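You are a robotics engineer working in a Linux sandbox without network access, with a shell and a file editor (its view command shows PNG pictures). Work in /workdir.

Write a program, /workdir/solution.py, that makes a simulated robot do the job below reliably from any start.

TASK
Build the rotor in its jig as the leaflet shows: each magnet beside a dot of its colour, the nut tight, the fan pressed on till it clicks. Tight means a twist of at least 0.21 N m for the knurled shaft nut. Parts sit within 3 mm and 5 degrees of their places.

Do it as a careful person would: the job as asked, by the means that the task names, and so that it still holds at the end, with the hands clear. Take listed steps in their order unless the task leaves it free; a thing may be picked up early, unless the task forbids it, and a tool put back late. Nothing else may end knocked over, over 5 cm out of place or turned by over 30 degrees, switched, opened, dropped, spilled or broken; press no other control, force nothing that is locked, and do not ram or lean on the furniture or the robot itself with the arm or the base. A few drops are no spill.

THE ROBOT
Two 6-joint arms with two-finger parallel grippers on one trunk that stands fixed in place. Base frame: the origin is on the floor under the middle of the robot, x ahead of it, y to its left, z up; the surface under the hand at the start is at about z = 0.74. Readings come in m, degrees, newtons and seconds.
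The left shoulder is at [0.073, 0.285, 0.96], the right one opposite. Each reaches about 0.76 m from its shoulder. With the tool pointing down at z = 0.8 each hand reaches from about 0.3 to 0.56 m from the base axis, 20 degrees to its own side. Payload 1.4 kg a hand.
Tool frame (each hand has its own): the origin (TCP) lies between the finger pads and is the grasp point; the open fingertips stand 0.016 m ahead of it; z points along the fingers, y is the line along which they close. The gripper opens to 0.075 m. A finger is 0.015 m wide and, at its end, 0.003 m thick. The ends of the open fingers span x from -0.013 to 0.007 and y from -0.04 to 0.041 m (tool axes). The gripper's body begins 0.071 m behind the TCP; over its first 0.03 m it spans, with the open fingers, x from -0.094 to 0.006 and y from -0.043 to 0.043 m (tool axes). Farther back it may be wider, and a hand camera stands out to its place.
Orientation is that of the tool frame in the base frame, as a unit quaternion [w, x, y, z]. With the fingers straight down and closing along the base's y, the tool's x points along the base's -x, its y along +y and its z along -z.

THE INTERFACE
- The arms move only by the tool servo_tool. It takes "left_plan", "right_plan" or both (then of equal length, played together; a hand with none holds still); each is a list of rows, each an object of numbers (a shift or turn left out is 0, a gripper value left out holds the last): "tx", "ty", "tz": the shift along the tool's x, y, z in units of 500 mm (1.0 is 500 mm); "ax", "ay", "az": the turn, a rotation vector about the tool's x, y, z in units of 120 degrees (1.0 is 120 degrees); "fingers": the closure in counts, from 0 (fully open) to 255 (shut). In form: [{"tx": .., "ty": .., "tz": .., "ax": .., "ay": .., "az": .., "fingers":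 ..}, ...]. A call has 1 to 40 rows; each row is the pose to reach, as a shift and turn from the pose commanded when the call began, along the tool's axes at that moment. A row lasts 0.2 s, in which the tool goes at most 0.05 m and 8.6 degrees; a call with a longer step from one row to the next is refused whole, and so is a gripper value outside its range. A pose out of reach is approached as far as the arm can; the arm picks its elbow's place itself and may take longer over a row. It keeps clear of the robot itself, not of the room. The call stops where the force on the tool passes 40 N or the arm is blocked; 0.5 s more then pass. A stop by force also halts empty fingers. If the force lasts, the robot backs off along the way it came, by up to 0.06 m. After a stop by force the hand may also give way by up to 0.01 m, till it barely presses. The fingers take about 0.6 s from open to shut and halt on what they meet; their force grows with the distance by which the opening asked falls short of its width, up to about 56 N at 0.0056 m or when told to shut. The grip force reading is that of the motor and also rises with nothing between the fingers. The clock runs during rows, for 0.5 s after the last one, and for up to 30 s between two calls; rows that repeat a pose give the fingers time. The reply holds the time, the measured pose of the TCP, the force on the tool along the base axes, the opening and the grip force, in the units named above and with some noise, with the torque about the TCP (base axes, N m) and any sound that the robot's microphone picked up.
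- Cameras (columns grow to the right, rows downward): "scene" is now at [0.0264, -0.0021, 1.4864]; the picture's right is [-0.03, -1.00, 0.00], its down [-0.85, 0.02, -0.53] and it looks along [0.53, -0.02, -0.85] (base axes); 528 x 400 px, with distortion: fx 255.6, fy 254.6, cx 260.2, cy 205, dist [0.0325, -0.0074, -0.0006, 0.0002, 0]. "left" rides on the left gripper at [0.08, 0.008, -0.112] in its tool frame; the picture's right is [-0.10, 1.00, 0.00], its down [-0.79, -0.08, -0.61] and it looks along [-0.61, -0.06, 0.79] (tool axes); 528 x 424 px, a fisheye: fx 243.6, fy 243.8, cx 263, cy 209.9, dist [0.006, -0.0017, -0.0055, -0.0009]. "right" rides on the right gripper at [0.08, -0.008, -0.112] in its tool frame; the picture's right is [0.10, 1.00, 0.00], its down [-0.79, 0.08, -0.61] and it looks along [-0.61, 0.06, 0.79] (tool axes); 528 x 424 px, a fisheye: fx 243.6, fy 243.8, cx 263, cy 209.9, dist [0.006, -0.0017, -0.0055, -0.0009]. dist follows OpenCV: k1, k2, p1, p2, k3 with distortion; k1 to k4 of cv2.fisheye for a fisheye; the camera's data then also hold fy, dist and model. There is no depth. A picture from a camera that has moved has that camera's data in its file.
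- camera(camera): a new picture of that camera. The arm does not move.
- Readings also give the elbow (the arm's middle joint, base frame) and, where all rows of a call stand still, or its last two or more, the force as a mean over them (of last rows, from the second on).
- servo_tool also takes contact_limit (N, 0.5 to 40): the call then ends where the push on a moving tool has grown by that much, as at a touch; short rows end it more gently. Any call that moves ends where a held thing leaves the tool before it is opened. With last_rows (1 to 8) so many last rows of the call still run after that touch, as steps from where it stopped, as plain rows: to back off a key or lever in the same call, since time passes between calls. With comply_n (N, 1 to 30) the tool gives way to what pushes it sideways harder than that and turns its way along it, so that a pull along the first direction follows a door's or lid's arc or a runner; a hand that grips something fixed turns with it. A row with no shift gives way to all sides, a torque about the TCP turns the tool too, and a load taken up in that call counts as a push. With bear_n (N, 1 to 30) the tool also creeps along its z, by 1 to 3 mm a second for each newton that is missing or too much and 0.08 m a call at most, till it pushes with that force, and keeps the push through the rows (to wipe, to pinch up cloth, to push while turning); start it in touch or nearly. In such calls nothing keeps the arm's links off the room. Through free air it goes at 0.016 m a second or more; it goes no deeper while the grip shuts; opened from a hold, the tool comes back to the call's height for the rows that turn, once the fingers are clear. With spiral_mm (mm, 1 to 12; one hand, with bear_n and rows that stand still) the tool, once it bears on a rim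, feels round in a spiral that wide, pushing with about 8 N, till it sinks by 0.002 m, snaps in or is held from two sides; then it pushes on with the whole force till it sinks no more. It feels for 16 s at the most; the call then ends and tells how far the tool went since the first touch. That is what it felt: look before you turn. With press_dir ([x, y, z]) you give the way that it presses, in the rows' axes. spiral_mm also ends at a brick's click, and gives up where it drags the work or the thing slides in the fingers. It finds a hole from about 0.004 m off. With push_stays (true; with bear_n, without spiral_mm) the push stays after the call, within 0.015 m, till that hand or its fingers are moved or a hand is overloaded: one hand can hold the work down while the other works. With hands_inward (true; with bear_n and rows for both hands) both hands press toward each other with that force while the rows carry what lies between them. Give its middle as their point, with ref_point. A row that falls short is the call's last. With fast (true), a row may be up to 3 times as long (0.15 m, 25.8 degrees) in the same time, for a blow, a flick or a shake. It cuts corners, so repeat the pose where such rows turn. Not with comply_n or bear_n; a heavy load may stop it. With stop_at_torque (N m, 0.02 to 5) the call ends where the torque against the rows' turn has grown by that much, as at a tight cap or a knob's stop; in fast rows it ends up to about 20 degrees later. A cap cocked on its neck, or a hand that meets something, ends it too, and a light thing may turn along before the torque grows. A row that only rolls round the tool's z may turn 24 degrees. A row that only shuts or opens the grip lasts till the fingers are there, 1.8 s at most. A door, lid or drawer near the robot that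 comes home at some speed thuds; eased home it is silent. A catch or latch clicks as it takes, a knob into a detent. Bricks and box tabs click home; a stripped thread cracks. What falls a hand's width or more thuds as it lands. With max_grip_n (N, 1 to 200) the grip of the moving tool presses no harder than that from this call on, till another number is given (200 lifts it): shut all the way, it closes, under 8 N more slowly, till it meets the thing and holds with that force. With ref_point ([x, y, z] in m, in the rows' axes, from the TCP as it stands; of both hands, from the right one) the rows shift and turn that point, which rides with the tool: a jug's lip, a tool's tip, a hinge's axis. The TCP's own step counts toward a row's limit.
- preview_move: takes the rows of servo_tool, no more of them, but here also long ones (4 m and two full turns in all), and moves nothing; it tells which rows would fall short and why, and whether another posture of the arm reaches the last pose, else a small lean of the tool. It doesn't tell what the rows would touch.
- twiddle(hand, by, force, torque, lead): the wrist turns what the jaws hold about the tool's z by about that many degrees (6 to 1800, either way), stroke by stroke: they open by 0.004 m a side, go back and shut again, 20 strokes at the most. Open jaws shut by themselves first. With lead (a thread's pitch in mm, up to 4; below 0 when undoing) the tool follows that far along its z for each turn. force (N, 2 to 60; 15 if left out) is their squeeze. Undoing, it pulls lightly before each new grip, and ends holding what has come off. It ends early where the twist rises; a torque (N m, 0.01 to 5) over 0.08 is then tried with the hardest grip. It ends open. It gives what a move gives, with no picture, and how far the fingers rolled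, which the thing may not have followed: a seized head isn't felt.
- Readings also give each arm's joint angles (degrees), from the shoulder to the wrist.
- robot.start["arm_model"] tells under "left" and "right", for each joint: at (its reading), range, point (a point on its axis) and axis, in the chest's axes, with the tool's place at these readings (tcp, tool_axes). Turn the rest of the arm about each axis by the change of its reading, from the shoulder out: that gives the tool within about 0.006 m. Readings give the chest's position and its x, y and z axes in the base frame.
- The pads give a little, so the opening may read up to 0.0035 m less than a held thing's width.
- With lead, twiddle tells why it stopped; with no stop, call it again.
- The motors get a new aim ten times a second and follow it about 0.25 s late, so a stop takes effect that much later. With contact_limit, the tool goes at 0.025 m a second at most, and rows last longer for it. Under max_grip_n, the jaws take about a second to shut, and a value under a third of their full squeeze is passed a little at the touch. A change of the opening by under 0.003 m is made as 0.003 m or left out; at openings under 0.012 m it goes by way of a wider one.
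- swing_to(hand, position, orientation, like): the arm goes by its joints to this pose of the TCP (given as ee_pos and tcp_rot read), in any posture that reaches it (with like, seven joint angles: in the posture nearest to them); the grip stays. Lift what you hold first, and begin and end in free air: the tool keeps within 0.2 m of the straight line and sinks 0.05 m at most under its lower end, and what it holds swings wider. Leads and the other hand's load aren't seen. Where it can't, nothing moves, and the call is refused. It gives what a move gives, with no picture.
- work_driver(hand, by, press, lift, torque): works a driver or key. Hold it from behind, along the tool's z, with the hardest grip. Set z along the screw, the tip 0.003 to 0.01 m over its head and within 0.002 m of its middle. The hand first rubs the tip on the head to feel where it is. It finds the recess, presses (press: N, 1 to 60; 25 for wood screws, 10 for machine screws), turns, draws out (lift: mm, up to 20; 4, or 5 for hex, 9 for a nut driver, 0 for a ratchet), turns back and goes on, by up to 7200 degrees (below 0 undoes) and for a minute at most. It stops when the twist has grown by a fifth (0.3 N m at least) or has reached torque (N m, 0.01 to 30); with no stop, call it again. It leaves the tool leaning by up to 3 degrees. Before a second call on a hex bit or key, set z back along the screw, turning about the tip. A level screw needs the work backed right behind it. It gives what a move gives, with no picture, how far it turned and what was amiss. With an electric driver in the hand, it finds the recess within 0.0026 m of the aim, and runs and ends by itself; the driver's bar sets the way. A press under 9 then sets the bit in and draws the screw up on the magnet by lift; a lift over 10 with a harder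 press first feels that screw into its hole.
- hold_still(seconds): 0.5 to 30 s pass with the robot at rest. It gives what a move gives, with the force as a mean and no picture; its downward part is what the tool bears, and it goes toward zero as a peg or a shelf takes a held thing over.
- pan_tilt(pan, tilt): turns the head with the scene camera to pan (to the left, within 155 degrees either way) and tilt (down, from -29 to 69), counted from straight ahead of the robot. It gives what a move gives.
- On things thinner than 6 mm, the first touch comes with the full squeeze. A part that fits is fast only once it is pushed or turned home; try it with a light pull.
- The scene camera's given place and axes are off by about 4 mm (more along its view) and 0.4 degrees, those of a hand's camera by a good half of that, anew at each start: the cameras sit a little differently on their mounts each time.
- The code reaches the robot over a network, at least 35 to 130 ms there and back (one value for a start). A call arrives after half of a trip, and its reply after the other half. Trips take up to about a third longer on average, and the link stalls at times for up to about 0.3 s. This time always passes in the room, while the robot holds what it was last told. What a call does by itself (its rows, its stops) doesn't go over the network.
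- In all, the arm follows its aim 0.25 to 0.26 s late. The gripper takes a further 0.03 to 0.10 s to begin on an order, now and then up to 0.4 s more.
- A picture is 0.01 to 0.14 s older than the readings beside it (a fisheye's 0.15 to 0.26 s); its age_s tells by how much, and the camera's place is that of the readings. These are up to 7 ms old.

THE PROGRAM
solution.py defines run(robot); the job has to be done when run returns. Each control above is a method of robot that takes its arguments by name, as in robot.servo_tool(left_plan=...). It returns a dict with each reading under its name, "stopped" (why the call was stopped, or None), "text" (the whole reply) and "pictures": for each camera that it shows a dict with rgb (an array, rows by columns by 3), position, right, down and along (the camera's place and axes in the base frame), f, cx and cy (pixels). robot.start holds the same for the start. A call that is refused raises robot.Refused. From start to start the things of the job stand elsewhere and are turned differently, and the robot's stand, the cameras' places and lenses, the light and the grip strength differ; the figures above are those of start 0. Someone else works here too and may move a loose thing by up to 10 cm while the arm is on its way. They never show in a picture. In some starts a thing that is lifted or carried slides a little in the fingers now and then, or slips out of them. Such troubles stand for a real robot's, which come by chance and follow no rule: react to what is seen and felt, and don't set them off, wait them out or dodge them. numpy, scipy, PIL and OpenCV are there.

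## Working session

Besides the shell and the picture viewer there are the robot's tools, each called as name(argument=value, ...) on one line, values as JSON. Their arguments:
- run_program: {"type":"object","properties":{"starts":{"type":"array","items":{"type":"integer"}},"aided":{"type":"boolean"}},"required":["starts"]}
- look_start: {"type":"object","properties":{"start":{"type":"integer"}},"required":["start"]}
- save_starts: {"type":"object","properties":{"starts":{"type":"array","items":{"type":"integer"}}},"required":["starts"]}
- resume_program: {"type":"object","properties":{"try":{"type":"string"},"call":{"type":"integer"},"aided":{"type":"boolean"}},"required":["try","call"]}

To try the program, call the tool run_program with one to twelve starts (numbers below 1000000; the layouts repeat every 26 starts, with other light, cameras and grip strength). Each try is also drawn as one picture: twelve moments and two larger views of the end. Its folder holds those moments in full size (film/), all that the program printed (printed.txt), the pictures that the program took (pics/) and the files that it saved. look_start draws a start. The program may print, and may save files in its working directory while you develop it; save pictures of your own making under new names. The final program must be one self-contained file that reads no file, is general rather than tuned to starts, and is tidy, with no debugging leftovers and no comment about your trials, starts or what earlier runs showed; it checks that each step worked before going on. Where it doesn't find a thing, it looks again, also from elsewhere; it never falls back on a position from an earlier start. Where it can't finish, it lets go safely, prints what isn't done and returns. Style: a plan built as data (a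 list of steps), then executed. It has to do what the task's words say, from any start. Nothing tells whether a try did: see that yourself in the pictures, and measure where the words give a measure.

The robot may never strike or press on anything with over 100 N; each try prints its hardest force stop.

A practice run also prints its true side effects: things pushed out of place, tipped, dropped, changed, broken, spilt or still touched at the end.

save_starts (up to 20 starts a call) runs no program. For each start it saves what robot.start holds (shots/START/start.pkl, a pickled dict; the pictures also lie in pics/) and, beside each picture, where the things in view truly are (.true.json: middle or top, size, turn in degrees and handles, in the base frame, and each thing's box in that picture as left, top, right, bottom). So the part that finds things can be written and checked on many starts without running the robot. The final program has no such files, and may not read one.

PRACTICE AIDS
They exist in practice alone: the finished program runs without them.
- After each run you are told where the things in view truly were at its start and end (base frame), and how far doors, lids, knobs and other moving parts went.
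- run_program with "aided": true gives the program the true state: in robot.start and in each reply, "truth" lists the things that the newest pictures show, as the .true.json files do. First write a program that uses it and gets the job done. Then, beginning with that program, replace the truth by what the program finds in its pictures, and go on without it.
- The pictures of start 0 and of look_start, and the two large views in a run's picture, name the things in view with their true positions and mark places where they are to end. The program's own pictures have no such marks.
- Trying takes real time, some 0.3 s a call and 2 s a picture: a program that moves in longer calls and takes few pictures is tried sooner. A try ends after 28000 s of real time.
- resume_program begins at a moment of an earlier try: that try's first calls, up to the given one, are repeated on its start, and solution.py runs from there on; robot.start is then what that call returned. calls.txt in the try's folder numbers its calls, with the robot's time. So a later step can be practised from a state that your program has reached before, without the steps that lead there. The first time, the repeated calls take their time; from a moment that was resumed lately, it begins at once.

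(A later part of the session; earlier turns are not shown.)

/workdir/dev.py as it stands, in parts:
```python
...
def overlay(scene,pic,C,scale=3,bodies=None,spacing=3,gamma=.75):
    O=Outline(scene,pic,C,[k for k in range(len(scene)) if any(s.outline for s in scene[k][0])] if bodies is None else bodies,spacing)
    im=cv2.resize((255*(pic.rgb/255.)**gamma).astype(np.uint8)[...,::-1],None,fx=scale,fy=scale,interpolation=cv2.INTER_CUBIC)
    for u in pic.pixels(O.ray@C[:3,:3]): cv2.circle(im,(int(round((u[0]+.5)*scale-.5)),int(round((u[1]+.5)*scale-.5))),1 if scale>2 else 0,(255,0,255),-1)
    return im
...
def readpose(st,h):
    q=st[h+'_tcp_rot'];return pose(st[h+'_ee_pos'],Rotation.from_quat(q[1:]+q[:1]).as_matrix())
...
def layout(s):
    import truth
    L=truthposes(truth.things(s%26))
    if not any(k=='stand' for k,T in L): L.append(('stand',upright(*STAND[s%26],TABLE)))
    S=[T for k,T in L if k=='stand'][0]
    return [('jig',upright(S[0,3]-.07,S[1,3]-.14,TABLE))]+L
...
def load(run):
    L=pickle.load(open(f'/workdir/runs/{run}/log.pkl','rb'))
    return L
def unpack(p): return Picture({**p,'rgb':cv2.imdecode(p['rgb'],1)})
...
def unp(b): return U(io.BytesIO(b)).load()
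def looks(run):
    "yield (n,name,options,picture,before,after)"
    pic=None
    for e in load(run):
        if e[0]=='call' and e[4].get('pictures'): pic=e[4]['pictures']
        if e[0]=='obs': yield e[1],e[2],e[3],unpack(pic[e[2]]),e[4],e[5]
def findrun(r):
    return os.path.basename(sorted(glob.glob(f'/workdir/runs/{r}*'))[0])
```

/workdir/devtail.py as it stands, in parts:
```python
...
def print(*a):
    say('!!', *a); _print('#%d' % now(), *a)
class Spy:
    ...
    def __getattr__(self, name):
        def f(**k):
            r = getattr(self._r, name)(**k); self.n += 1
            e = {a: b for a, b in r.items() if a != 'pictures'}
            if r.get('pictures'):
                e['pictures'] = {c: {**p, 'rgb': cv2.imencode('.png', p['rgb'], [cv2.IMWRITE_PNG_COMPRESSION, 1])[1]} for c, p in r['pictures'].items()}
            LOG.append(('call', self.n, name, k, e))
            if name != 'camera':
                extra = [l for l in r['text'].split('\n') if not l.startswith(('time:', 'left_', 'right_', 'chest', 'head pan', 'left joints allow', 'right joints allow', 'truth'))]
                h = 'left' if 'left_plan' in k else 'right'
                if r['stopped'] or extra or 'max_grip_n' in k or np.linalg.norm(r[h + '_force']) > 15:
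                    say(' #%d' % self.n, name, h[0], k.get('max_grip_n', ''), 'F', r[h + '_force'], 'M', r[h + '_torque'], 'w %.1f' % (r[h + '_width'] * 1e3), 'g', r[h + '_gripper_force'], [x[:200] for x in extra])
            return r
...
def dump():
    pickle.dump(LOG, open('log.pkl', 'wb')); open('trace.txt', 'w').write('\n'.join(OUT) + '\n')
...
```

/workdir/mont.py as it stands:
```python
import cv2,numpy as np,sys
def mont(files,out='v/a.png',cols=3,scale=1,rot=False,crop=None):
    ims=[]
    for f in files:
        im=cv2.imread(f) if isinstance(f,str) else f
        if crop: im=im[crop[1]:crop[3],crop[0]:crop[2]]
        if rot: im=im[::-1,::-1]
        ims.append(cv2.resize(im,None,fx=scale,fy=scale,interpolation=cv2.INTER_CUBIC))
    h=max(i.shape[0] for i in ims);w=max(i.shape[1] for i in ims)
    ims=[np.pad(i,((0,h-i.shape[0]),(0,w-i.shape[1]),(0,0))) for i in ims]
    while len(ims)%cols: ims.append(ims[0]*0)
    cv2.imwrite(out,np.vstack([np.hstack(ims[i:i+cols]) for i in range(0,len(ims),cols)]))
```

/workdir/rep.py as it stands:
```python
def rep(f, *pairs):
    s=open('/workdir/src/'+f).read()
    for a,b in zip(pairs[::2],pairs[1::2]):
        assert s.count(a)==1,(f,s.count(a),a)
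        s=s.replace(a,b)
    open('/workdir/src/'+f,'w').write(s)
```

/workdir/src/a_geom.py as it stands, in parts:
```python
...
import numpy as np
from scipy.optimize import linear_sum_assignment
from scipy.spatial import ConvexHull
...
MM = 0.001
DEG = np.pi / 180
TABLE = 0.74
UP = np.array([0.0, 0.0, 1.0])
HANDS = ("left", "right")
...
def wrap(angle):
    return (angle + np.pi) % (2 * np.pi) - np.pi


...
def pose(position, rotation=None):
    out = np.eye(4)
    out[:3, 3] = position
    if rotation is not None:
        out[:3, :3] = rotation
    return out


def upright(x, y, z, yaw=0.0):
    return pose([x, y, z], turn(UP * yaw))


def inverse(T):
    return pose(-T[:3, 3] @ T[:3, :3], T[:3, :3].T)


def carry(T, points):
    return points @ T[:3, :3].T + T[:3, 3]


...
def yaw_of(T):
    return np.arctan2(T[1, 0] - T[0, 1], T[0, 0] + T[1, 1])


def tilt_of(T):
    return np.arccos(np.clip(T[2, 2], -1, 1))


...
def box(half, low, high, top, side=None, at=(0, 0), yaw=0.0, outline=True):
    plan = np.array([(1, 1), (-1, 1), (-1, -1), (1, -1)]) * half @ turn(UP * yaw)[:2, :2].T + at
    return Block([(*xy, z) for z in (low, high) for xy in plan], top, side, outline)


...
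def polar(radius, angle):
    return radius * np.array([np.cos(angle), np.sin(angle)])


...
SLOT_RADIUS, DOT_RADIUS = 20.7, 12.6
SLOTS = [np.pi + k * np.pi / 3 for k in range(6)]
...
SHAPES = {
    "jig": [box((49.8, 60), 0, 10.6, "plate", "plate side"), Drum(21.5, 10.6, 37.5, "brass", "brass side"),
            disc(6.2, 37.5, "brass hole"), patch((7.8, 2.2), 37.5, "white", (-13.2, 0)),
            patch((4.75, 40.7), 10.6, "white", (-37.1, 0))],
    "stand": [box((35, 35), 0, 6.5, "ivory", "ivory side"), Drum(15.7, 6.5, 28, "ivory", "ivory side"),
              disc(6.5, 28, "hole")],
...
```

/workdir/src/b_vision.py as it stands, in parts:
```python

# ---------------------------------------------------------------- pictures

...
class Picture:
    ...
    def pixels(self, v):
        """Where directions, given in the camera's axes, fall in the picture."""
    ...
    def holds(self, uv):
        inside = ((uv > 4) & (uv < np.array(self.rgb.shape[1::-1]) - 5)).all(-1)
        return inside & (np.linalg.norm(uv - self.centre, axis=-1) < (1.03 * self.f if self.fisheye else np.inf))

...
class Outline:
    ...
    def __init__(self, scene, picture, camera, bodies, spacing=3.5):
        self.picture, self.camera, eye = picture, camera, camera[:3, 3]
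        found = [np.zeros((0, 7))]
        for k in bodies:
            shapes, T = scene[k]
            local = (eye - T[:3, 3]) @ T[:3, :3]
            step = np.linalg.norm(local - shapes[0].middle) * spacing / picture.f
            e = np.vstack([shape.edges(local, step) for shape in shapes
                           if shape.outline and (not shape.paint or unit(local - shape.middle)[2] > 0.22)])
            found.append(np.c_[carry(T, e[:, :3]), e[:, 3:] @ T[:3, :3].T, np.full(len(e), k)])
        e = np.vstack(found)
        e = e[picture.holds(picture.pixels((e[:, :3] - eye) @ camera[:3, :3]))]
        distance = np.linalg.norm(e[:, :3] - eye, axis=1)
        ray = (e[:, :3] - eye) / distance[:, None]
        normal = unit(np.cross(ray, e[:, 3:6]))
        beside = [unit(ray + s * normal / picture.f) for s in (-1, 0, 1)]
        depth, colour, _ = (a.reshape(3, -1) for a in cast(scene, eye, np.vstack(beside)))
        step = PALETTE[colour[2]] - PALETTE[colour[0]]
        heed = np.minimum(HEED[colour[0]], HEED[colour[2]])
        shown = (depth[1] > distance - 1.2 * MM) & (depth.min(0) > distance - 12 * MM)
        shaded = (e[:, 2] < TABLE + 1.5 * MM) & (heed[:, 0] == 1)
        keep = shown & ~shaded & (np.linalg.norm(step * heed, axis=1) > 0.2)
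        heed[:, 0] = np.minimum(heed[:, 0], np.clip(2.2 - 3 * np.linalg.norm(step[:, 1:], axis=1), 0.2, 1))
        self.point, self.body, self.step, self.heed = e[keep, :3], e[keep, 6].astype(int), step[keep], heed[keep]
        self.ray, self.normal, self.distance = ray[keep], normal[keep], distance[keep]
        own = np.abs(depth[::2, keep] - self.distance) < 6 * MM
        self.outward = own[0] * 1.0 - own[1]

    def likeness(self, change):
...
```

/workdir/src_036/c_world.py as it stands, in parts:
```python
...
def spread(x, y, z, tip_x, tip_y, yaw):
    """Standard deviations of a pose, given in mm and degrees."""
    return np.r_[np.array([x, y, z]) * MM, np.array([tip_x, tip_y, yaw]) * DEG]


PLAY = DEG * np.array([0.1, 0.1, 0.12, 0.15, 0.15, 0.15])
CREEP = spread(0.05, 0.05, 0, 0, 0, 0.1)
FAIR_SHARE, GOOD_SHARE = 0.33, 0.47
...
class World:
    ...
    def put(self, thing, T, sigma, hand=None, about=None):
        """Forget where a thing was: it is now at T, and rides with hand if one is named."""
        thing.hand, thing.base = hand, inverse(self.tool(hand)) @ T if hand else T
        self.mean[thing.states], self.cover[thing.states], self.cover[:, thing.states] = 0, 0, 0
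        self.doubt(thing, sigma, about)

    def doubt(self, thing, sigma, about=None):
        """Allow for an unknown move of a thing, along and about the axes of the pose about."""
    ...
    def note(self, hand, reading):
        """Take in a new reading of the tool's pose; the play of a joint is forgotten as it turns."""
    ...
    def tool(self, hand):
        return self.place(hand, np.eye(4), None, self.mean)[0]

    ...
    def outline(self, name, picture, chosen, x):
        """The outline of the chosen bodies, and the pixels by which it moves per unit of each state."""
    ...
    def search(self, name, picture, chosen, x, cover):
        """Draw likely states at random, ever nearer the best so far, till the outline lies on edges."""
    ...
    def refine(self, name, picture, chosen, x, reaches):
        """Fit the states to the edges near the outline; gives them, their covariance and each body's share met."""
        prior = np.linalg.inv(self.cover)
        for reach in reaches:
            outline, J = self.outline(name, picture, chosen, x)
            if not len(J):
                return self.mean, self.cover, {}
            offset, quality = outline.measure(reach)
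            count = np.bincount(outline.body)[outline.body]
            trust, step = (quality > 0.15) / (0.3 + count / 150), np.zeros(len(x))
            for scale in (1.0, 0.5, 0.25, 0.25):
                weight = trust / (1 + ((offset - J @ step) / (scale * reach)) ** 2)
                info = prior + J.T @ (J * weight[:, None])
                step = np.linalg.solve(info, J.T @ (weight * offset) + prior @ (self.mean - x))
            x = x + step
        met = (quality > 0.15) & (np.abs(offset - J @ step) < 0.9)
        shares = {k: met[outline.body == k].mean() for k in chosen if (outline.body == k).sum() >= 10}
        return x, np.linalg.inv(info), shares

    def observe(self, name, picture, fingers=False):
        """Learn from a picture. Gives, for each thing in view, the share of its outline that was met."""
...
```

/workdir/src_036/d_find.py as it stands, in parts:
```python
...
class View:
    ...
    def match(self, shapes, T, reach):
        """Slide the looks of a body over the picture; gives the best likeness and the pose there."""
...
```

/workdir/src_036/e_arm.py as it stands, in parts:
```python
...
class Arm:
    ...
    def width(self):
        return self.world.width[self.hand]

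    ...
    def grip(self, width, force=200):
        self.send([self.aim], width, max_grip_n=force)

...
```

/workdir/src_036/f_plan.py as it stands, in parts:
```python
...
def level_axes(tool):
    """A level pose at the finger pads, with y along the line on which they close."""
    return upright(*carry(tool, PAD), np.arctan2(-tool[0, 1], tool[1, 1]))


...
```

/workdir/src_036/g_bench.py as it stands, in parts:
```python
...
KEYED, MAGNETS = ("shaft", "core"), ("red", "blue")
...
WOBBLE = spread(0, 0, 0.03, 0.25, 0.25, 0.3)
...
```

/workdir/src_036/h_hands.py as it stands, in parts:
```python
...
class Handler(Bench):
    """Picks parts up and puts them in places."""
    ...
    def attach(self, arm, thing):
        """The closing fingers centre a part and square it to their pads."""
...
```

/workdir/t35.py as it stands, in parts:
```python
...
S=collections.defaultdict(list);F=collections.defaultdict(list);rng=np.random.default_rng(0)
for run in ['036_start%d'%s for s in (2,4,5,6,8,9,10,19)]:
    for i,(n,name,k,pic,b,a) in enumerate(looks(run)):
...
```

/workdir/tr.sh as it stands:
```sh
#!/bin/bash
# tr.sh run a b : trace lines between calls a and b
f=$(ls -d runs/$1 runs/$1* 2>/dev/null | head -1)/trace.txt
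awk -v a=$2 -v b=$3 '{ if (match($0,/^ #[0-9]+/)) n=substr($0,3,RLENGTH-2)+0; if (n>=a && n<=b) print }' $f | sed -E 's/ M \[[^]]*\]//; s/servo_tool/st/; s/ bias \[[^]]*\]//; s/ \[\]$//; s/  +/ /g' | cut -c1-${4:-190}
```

```bash
cd /workdir && python3 - <<'EOF'
from rep import rep
rep('b_vision.py',
'depth, colour, _ = (a.reshape(3, -1)','depth, colour, owner = (a.reshape(3, -1)',
'''        own = np.abs(depth[::2, keep] - self.distance) < 6 * MM
        self.outward = own[0] * 1.0 - own[1]
''','''        self.outward = (owner[0, keep] == self.body) * 1.0 - (owner[2, keep] == self.body)
''')
rep('c_world.py',
'''        """Fit the states to the edges near the outline; gives them, their covariance and each body's share met."""
        prior = np.linalg.inv(self.cover)
''','''        """Fit the states, and each body's bloom, to the edges near the outline.

        Gives the states, their covariance and the share of each body's outline that was met."""
        size, blooms = len(x), len(chosen)
        prior = block_diag(np.linalg.inv(self.cover), np.eye(blooms) / BLOOM ** 2)
''',
'''            count = np.bincount(outline.body)[outline.body]
            trust, step = (quality > 0.15) / (0.3 + count / 150), np.zeros(len(x))
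''','''            J = np.c_[J, outline.outward[:, None] * (outline.body[:, None] == chosen)]
            count = np.bincount(outline.body)[outline.body]
            trust, step = (quality > 0.15) / (0.3 + count / 150), np.zeros(size + blooms)
''',
'''prior @ (self.mean - x))
            x = x + step
''','''prior[:, :size] @ (self.mean - x))
            x = x + step[:size]
''',
'return x, np.linalg.inv(info), shares','return x, np.linalg.inv(info)[:size, :size], shares',
'''PLAY = DEG * np.array([0.1, 0.1, 0.12, 0.15, 0.15, 0.15])
''','''PLAY = DEG * np.array([0.14, 0.14, 0.17, 0.22, 0.22, 0.22])
BLOOM = 0.3   # pixels by which a body may look larger or smaller in a picture
''')
rep('a_geom.py','from scipy.optimize','from scipy.linalg import block_diag\nfrom scipy.optimize')
EOF
cat > t37.py <<'EOF'
# replay magnet cycles with the new filter; errors of the held magnet against truth
from dev import *
import collections
BLOOM=float(sys.argv[1]);SL=spread(*[float(x) for x in sys.argv[2].split(',')]);HALF=[float(x) for x in sys.argv[3].split(',')]
for c in MAGNETS: SHAPES[c]=[box(HALF[:2],HALF[2],32-HALF[2],c,c)]
class FA: pass
S=collections.defaultdict(list)
NAMES={'red':'red m','blue':'blue m'}
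for s in (2,4,5,6,7,8,9,10,11,19):
    run='036_start%d'%s;J0=layout(s)[0][1][:3,3].round(3);J0[:2]=np.round((J0[:2]-[.035,0])/.05)*.05+[.035,0]
    tr=None;w=None;lastn=-1;cnt=0
    for e in load(run):
        if e[0]=='call':
            tr=e[4].get('truth') or tr;st=e[4]
            if e[4].get('pictures'): pics=e[4]['pictures']
            if w:
                for h in HANDS:
                    w.note(h,readpose(st,h));w.width[h]=st[h+'_width']
                if e[3].get('max_grip_n')==50 and not held:
                    h='left' if 'left_plan' in e[3] else 'right';a=FA();a.tool=w.tool(h);a.hand=h;a.width=w.width[h];H=FA();H.world=w
                    held=min([t for t in w.things if t.kind in MAGNETS],key=lambda t:np.linalg.norm(w.pose(t)[:3,3]-a.tool[:3,3]));Handler.attach(H,a,held);cnt=0
        if e[0]=='mark' and str(e[2]).startswith('step'): w=None;fresh=3<=int(e[2][4:])<=8
        if e[0]!='obs' or e[2]=='scene' or e[1]==lastn: continue
        lastn=e[1]
        if not w:
            if not fresh: continue
            b=unp(e[4]);ms=[t for t in b.things if t.kind in MAGNETS]
            if not ms or b.cover[ms[0].states,ms[0].states][0,0]<(.69e-3)**2: continue
            w=b;held=None;fresh=False;Ho=[t for t in w.things if t.kind=='holder'][0];T=w.pose(Ho);T2=upright(*T[:2,3],TABLE,yaw_of(T))
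            w.put(Ho,T2,spread(.7,.7,.1,.1,.1,.7))
            for t in ms: t.shapes=SHAPES[t.kind];w.put(t,T2@inverse(T)@t.base,spread(.7,.7,.1,.7,.7,2))
        R=[x for x in w.things if x.kind=='rotor'][0];w.doubt(R,WOBBLE,w.pose([x for x in w.things if x.kind=='jig'][0])@pose(UP*27*MM))
        if held: w.doubt(held,SL,level_axes(w.tool(e[2])))
        w.observe(e[2],unpack(pics[e[2]]))
        if held:
            cnt+=1;T=w.pose(held);tool=w.tool(e[2]);A=level_axes(tool)[:3,:3];A[:,0]*=np.sign(A[:,0]@tool[:3,2]);R=w.pose(R)
            C=[x for x in tr if NAMES[held.kind] in x['name']];mid=carry(T,UP*.016)
            rel=(mid-carry(R,UP*(mid[2]-TABLE)))*[1,1,0]
            if C and np.linalg.norm(rel)<.03 and cnt==2:
                c=min(C,key=lambda x:np.linalg.norm(x['centre']-mid));key='edge' if w.width[e[2]]>.01 else 'face'
                if rel@A[:,0]>.018: key+=' hidden'
                S[key].append(np.r_[(rel+UP*(mid[2]-R[2,3])-(np.array(c['centre'])-J0))@A*1e3,tilt_of(T)/DEG-c['tilt']])
            if cnt>=2: w=None
print(sys.argv[1:])
for k in sorted(S): a=np.array(S[k]);print('%-12s n%3d median'%(k,len(a)),np.median(a,0).round(1),'std',a.std(0).round(1),'max',abs(a).max(0).round(1))
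EOF
time (python3 t37.py 0.001 0.1,0.05,0.1,0.1,0.25,0.3 2.3,7.9,0.3 > o1.txt 2>&1 &  python3 t37.py 0.3 0.06,0.01,0.08,0.04,0.3,0.04 2.5,8,0.3 > o2.txt 2>&1; wait); cat o1.txt o2.txt
```

```text
Traceback (most recent call last):
  File "/workdir/t37.py", line 18, in <module>
    w.note(h,readpose(st,h));w.width[h]=st[h+'_width']
             ~~~~~~~~^^^^^^
  File "/workdir/dev.py", line 14, in readpose
    q=st[h+'_tcp_rot'];return pose(st[h+'_ee_pos'],Rotation.from_quat(q[1:]+q[:1]).as_matrix())
      ~~^^^^^^^^^^^^^^
KeyError: 'left_tcp_rot'
Traceback (most recent call last):
  File "/workdir/t37.py", line 18, in <module>
    w.note(h,readpose(st,h));w.width[h]=st[h+'_width']
             ~~~~~~~~^^^^^^
  File "/workdir/dev.py", line 14, in readpose
    q=st[h+'_tcp_rot'];return pose(st[h+'_ee_pos'],Rotation.from_quat(q[1:]+q[:1]).as_matrix())
      ~~^^^^^^^^^^^^^^
KeyError: 'left_tcp_rot'
real	0m1.934s
user	0m2.274s
sys	0m0.746s
```

```bash
cd /workdir && sed -i 's/^                for h in HANDS:$/                for h in [h for h in HANDS if h+"_tcp_rot" in st]:/' t37.py && time (python3 t37.py 0.001 0.1,0.05,0.1,0.1,0.25,0.3 2.3,7.9,0.3 > o1.txt 2>&1 &  python3 t37.py 0.3 0.06,0.01,0.08,0.04,0.3,0.04 2.5,8,0.3 > o2.txt 2>&1; wait); cat o1.txt o2.txt
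```

```text
['0.001', '0.1,0.05,0.1,0.1,0.25,0.3', '2.3,7.9,0.3']
edge         n 16 median [-0.7  0.1  0.6 -0.7] std [12.5 11.8  0.6  0.6] max [52.3 48.5  1.3  0.8]
edge hidden  n 11 median [-0.3  0.6 -0.3 -0.3] std [15.  14.   0.4  0.5] max [52.8 48.2  1.3  0.9]
face         n 28 median [-0.7  0.2  0.7  0.2] std [18.1 17.6  0.5  0.9] max [69.3 67.3  1.7  3.7]
face hidden  n  1 median [20.7 -0.3  0.3  0.5] std [0. 0. 0. 0.] max [20.7  0.3  0.3  0.5]
['0.3', '0.06,0.01,0.08,0.04,0.3,0.04', '2.5,8,0.3']
edge         n 16 median [-0.6  0.2  0.5 -0.6] std [12.5 11.8  0.6  0.5] max [52.  48.5  1.2  0.8]
edge hidden  n 11 median [-0.2  0.6 -0.3 -0.4] std [15.  14.   0.4  0.5] max [52.6 48.3  0.9  0.8]
face         n 28 median [-0.6  0.1  0.7  0.1] std [18.1 17.6  0.4  0.9] max [69.2 67.3  1.7  3.7]
face hidden  n  1 median [20.6 -0.5  0.2  0.6] std [0. 0. 0. 0.] max [20.6  0.5  0.2  0.6]
real	1m1.670s
user	1m56.811s
sys	0m3.705s
```

```bash
cd /workdir && python3 - <<'EOF'
s=open('t37.py').read()
s=s.replace("            rel=(mid-carry(R,UP*(mid[2]-TABLE)))*[1,1,0]\n","            rel=(mid-carry(R,UP*.071))*[1,1,0];J0=[np.r_[x['centre'][:2],TABLE] for x in tr if 'core' in x['name']]\n            if not J0: w=None;continue\n            J0=J0[0]\n")
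open('t37.py','w').write(s)
EOF
(python3 t37.py 0.001 0.1,0.05,0.1,0.1,0.25,0.3 2.3,7.9,0.3 > o1.txt 2>&1 &  python3 t37.py 0.3 0.06,0.01,0.08,0.04,0.3,0.04 2.5,8,0.3 > o2.txt 2>&1; wait); cat o1.txt o2.txt; (python3 t37.py 0.3 0.06,0.01,0.08,0.04,0.3,0.04 2.5,8,0 > o1.txt 2>&1 &  python3 t37.py 0.1 0.06,0.01,0.08,0.04,0.3,0.04 2.5,8.07,0.3 > o2.txt 2>&1; wait); cat o1.txt o2.txt
```

```text
['0.001', '0.1,0.05,0.1,0.1,0.25,0.3', '2.3,7.9,0.3']
edge         n 16 median [-0.6  0.3  0.6 -0.7] std [0.7 0.3 0.6 0.6] max [2.5 0.7 1.3 0.8]
edge hidden  n 11 median [-0.2  0.5 -0.3 -0.3] std [0.7 0.5 0.4 0.5] max [1.8 0.7 1.3 0.9]
face         n 28 median [-0.5  0.4  0.7  0.2] std [1.  0.4 0.5 0.9] max [3.1 1.  1.7 3.7]
face hidden  n  1 median [20.7 -0.3  0.3  0.5] std [0. 0. 0. 0.] max [20.7  0.3  0.3  0.5]
['0.3', '0.06,0.01,0.08,0.04,0.3,0.04', '2.5,8,0.3']
edge         n 16 median [-0.5  0.3  0.5 -0.6] std [0.6 0.3 0.6 0.5] max [1.5 0.7 1.2 0.8]
edge hidden  n 11 median [-0.1  0.4 -0.3 -0.4] std [0.7 0.5 0.4 0.5] max [1.6 0.7 0.9 0.8]
face         n 28 median [-0.4  0.3  0.7  0.1] std [1.  0.4 0.4 0.9] max [2.7 1.  1.7 3.7]
face hidden  n  1 median [20.5 -0.6  0.2  0.6] std [0. 0. 0. 0.] max [20.5  0.6  0.2  0.6]
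['0.3', '0.06,0.01,0.08,0.04,0.3,0.04', '2.5,8,0']
edge         n 16 median [-0.7  0.2  0.2 -0.4] std [0.7 0.3 0.6 0.5] max [2.2 0.7 1.2 0.8]
edge hidden  n 11 median [-0.5  0.4 -0.5 -0.4] std [0.7 0.5 0.4 0.5] max [2.  0.7 1.  0.9]
face         n 28 median [-0.5  0.3  0.8  0.1] std [1.  0.4 0.5 0.9] max [3.  1.  1.8 3.8]
face hidden  n  1 median [20.5 -0.6  0.2  0.6] std [0. 0. 0. 0.] max [20.5  0.6  0.2  0.6]
['0.1', '0.06,0.01,0.08,0.04,0.3,0.04', '2.5,8.07,0.3']
edge         n 16 median [-0.3  0.3  0.5 -0.6] std [0.8 0.3 0.5 0.6] max [2.1 0.7 1.  0.8]
edge hidden  n 11 median [-0.1  0.4 -0.3 -0.4] std [0.7 0.5 0.4 0.5] max [1.4 0.8 0.9 0.8]
face         n 28 median [-0.4  0.3  0.7  0.1] std [1.  0.4 0.4 0.8] max [2.6 1.  1.6 3.7]
face hidden  n  1 median [20.6 -0.6  0.2  0.6] std [0. 0. 0. 0.] max [20.6  0.6  0.2  0.6]
```

```bash
cd /workdir && cat > t38.py <<'EOF'
# first pushes of magnets: estimate before and after, in level axes of the tool (along, lateral, z over entry)
from dev import *
import re
rows=[]
for run in sorted(glob.glob('runs/%s*'%sys.argv[1])):
    L=open(run+'/trace.txt').read().split('\n');ev=[];n=0;slot=None
    for i,l in enumerate(L):
        m=re.match(r' #(\d+) look',l)
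        if m: prev,n=n,int(m[1]) if int(m[1])!=n else n
        m=re.match(r'==== step (\d+)',l)
        if m: slot=int(m[1])-3
        m=re.match(r'   feel 83.0 \((.*?)\) -> \[(.*?)\]',l)
        if m and 0<=slot<6:
            nx=[x for x in L[i+1:i+8] if x.startswith('   feel')]
            ok=bool(nx) and nx[0].startswith('   feel 78') and float(re.search(r'-> \[(.*?)\]',nx[0])[1].split()[2])<82.5
            ev.append((n,slot,m[1],ok))
    O=[(n,name,a) for n,name,k,pic,b,a in looks(run[5:]) if any(0<=e[0]-n<12 for e in ev)]
    for n,slot,d,ok in ev:
        i=max(i for i,o in enumerate(O) if o[0]==n);j=max(i for i,o in enumerate(O) if o[0]<n);out=[]
        for o in (O[j],O[i]):
            w=unp(o[2]);t=[t for t in w.things if t.hand][0];R=w.pose([t for t in w.things if t.kind=='rotor'][0]);tool=w.tool(o[1]);A=level_axes(tool)[:3,:3]
            S=R@upright(*polar(SLOT_RADIUS*MM,SLOTS[slot]),.087,SLOTS[slot]);out.append((w.pose(t)[:3,3]-S[:3,3])@A*1e3)
        rows.append(('edge' if w.width[o[1]]>.01 else 'face',ok,o[1][0],run[14:],n,slot,d,*out,wrap(2*(yaw_of(w.pose(t))-yaw_of(S)))/2/DEG,np.arccos(-tool[2,2])/DEG))
pickle.dump(rows,open('pecks.pkl','wb'))
for g in ('edge','face'):
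    for ok in (True,False):
        r=[x for x in rows if x[0]==g and x[1]==ok];a=np.array([np.r_[x[7],x[8],x[9]] for x in r])
        print(g,ok,len(r),'median',np.median(a,0).round(1),'p10',np.percentile(a,10,0).round(1),'p90',np.percentile(a,90,0).round(1))
for x in rows:
    if not x[1] and x[6]=='0, 0, 0': print(x[0],*x[2:6],x[7].round(1),x[8].round(1),'%.1f p%.0f'%x[9:])
EOF
python3 t38.py 036
```

```text
edge True 35 median [ 0.1  0.3  3.9 -0.6 -0.1 -3.7 -0. ] p10 [-0.7 -0.6  2.7 -1.4 -0.3 -5.3 -0.2] p90 [ 0.9  0.8  4.9  0.2  0.4 -2.   0.1]
edge False 24 median [ 0.4 -0.3  3.6  1.9 -0.3  0.   0.1] p10 [-1.1 -1.3  2.4 -0.4 -1.5 -0.9 -2.9] p90 [1.3 1.2 5.  4.3 1.1 0.6 2.9]
face True 28 median [-0.4 -0.1  3.7 -0.7  0.1 -3.5  0. ] p10 [-1.9 -1.2  2.9 -1.8 -0.3 -4.9 -0.2] p90 [ 0.3  0.8  4.6 -0.1  0.4 -1.8  0.3]
face False 63 median [-0.   0.2  3.9  1.9  0.3  0.8 -0. ] p10 [-1.5 -0.7  2.8 -0.7 -0.8 -1.1 -4.2] p90 [1.8 1.3 5.5 4.3 1.8 1.8 4. ]
edge r 1 252 4 [1.3 0.1 3.2] [ 1.1  1.  -0.9] 0.4 p30
edge r 1 261 4 [1.  0.2 3.5] [2.1 1.2 0. ] 0.3 p30
edge l 10 158 0 [0.4 1.5 4.2] [2.8 1.6 0.5] 0.4 p32
face l 10 376 5 [-0.9 -0.4  3.2] [ 2.1  0.1 -0. ] 0.5 p40
face l 11 300 3 [-1.5  0.6  4.4] [-0.4  0.3  3.8] -0.1 p47
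face l 11 314 3 [0.7 1.1 6.3] [1.6 1.3 5.5] 0.4 p47
face l 11 514 4 [0.7 0.6 4.3] [2.6 1.9 0.6] 0.6 p39
edge r 18 220 1 [-2.2 -0.6  1.9] [-0.7 -0.5 -0.3] -0.3 p51
face l 18 388 1 [-0.4  0.1  3.4] [-0.4  0.2 -1.6] -0.0 p50
face l 18 397 1 [-0.1  2.2  4. ] [ 1.7  1.9 -0.7] -0.0 p50
face l 19 220 1 [-0.7 -0.   3.4] [ 2.8 -0.  -0.3] 0.1 p41
face l 19 230 1 [-0.1  0.1  3.7] [ 4.6 -0.3  0.2] -0.0 p41
face l 2 273 1 [0.5 0.5 5.9] [1.1 0.5 0.2] 0.1 p38
face l 2 281 1 [0.4 0.3 4.4] [ 3.9 -0.8  0.7] -0.4 p38
face l 2 330 2 [0.2 0.2 3.3] [0.3 0.4 0.6] -0.1 p39
face l 2 340 2 [-0.3 -0.3  4.3] [0.4 0.8 0.9] -0.4 p38
face l 2 584 4 [-1.1  0.5  2.6] [-0.8  1.8 -3.6] -0.0 p37
face l 2 594 4 [-0.8 -0.4  3.1] [-0.1 -0.4 -2.4] 0.1 p38
face l 2 652 5 [ 0.9 -0.1  5.3] [1.2 0.9 0.9] 0.2 p38
face l 2 662 5 [0.5 1.4 3. ] [1.3 1.7 1.2] 0.2 p38
edge r 4 188 1 [-0.4 -0.9  3.3] [ 0.2 -0.7 -1. ] -0.2 p40
face l 4 325 4 [-0.4 -0.1  3.5] [ 0.6 -0.  -0.9] 0.3 p45
face l 4 334 4 [-0.1 -0.4  1.8] [ 3.5 -0.5  0.3] -0.2 p46
face r 4 422 5 [ 0.5 -0.7  4. ] [ 0.8 -0.1 -1.3] -0.0 p56
edge r 5 170 1 [ 0.4 -0.4  3.5] [ 1.4 -0.8  0.6] 0.0 p29
face r 5 232 2 [0.9 1.3 2.4] [3.6 1.6 1. ] 0.2 p38
face r 5 243 2 [0.3 0.6 3.8] [3.1 1.2 1.2] 0.0 p38
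edge l 6 251 3 [-0.7 -0.2  4.1] [ 3.  -1.6 -0.2] 0.4 p43
edge l 6 264 3 [ 0.1 -1.4  3.6] [ 2.  -0.1 -0.2] -0.0 p43
face l 6 364 4 [ 0.1 -1.4  3.7] [ 5.  -1.4  0.5] -0.3 p41
face l 6 374 4 [-1.  -0.1  4.7] [3.3 1.9 0.5] 0.0 p40
edge r 6 533 4 [1.3 1.2 5.4] [ 3.7 -1.4 -0.4] 0.1 p51
edge r 6 547 4 [ 0.9 -0.9  4.8] [ 4.4 -0.5 -0.4] 0.1 p52
face l 6 611 5 [-1.2 -0.2  3.1] [3.1 0.2 0.4] 0.6 p43
face l 6 617 5 [0.3 1.3 3.8] [3.8 0.9 0.4] 0.2 p43
edge r 8 204 1 [0.7 0.  3.4] [0.9 0.3 0.6] -0.3 p27
```

```bash
cd /workdir && head -8 runs/033_start3/printed.txt; ./tr.sh 033_start3 85 135 150 | head -40; head -4 runs/036_start{1,7,18}/printed.txt
```

```text
#110 slide the core onto the shaft: the core slipped out of the fingers
#161 slide the core onto the shaft: the core can't be found
#209 slide the core onto the shaft: the core can't be found
#257 slide the core onto the shaft: the core can't be found
#305 slide the core onto the shaft: the core can't be found
#311 NOT DONE slide the core onto the shaft
 #86 look l [ 0.1 0.6 -0.3] ji80 st93 fa91 sh67 ri92 nu91 held shaft [-0. -0. -0. -0. -0. -0.]
 feel 20.0 (0, 0, 0) -> [ 1. 0. 20.2] F [0.6, -0.3, -1.3] TRUE (535 50 19) tilt 0 yaw 0
 #88 st l 200 F [-2.3, 1.1, -1.1] w 35.6 g 0.0
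 #90 st l 200 F [2.8, -2.2, 0.4] w 74.6 g 0.0
 #92 look l [-0.6 -0.5 -1.1] ho100 ji80 st98 co70 sh68 ri100 nu92
rests shaft True (0.5 -0.3 17.9) tilt 0.3,-0.2 yaw 0.6 TRUE (535 50 17) tilt 0 yaw 0
==== step 2 slide the core onto the shaft call 92 t 139.1 real 17:42:58
 #94 look l [-0. -0.7 0.8] ho98 ji67 st96 co67 nu96 ro71
 #96 look l [-0.9 -1.6 -1.1] ho100 ji80 st96 fa94 co68 ri93 nu96 ro67
 #98 look l [ 1.2 1.8 -0.5] ho100 ji66 fa89 co70 nu93 ro81
located core (430.5 12.8 0.0) tilt 0.0,0.0 yaw -116.0 TRUE (430 9 0) tilt 0 yaw 243 ['red', 'blue', 'red', 'blue', 'red', 'blue']
way core 1.5 left cost 1.5 w56 pitch 33 direct
 #99 st l 200 F [3.6, -2.4, 0.0] w 74.6 g 0.1
 #101 look l [ 0.5 1.1 -2.5] ho96 ji54 fa90 co90 nu95 ro60
 #103 look l [ 0.9 0.5 -0.1] ho96 ji63 co88 ro70
 #105 settle 2 [-0.7 -0.1 -0.8]
 #106 look l [-0.6 0.2 -0.7] ho100 ji70 co91 ro77
 #107 st l 50 F [1.3, 0.5, -0.3] w 55.8 g 49.1
attached core (430.4 13.4 -0.2) tilt 0.2,0.1 yaw -117.6 TRUE (430 9 0) tilt 0 yaw 243
 #110 st l F [0.7, 0.0, 0.9] w 6.9 g 0.0 ['heard: thud', 'stopped in row 1 (left hand): the held thing left the tool; the commanded pose is now the me
!! slide the core onto the shaft: the core slipped out of the fingers
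 #111 st l 200 F [-0.2, 1.1, 0.8] w 18.8 g 0.1
 #114 st l 200 F [1.3, -1.8, 0.2] w 74.9 g 0.1
 #116 look l [-0.7 -1.3 -1.4] ho96 ji78 st98 co4 ri100 ro14
rests core False (-106.4 -41.3 -2.3) tilt -0.7,-0.4 yaw -0.6 TRUE (625 -39 -2) tilt 90 yaw 100
 #118 look l [ 0.5 -0.6 0.8] ho80 ji65 st96 co0 nu96 ro69
 #125 look r [1.9 1.5 3.1] ho45 ji83 st57 fa92 co14 ri100 nu91 ro63
 #129 look l [ 0.3 -0.1 0.1] ho97 ji79 st100 ri92 ro61
 #133 look r [0.4 1.6 1.4] ho61 ji86 st86 fa96 co15 ri95 nu91 ro67
==> runs/036_start1/printed.txt <==
#355 put a magnet into slot 5: the red isn't where it was
#377 put a magnet into slot 5: the red isn't where it was
#399 put a magnet into slot 5: the red isn't where it was
#425 put a magnet into slot 5: the red isn't where it was

==> runs/036_start7/printed.txt <==
#240 put a magnet into slot 4: the blue isn't where it was
#290 put a magnet into slot 4: the blue isn't where it was
#346 put a magnet into slot 4: the blue isn't where it was
#367 put a magnet into slot 4: the blue isn't where it was

==> runs/036_start18/printed.txt <==
#161 put a magnet into slot 2: the blue slipped out of the fingers
#185 put a magnet into slot 2: the blue isn't where it was
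#334 put a magnet into slot 2: the blue won't go on
#480 put a magnet into slot 2: the blue won't go on
```

```bash
cd /workdir && cat > t39.py <<'EOF'
# crops around a world point: t39 run x,y,z a b half scale
from dev import *
run=findrun(sys.argv[1]);p=np.array([float(x) for x in sys.argv[2].split(',')])*MM+UP*TABLE;a,b=int(sys.argv[3]),int(sys.argv[4]);half=int(sys.argv[5]);sc=int(sys.argv[6]);ims=[];w=None
for e in load(run):
    if e[0]=='call' and e[4].get('pictures') and a<=e[1]<=b and len(ims)<12:
        name,d=list(e[4]['pictures'].items())[0];pic=unpack(d);v=(p-pic.told[:3,3])@pic.told[:3,:3];u=pic.pixels(v)
        if not pic.holds(u): continue
        im=overlay([],pic,pic.told,sc,bodies=[]);im=cv2.getRectSubPix(im,(2*half*sc,2*half*sc),(int(u[0]*sc),int(u[1]*sc)))
        im=np.ascontiguousarray(im if name=='scene' else im[::-1,::-1]);cv2.putText(im,'%d %s'%(e[1],name),(5,20),0,.6,(0,255,255),2);ims.append(im)
mont(ims,'v/a.png',cols=6)
EOF
python3 t39.py 033_start3 625,-39,28 116 165 62 2
```

```text
(no output)
```

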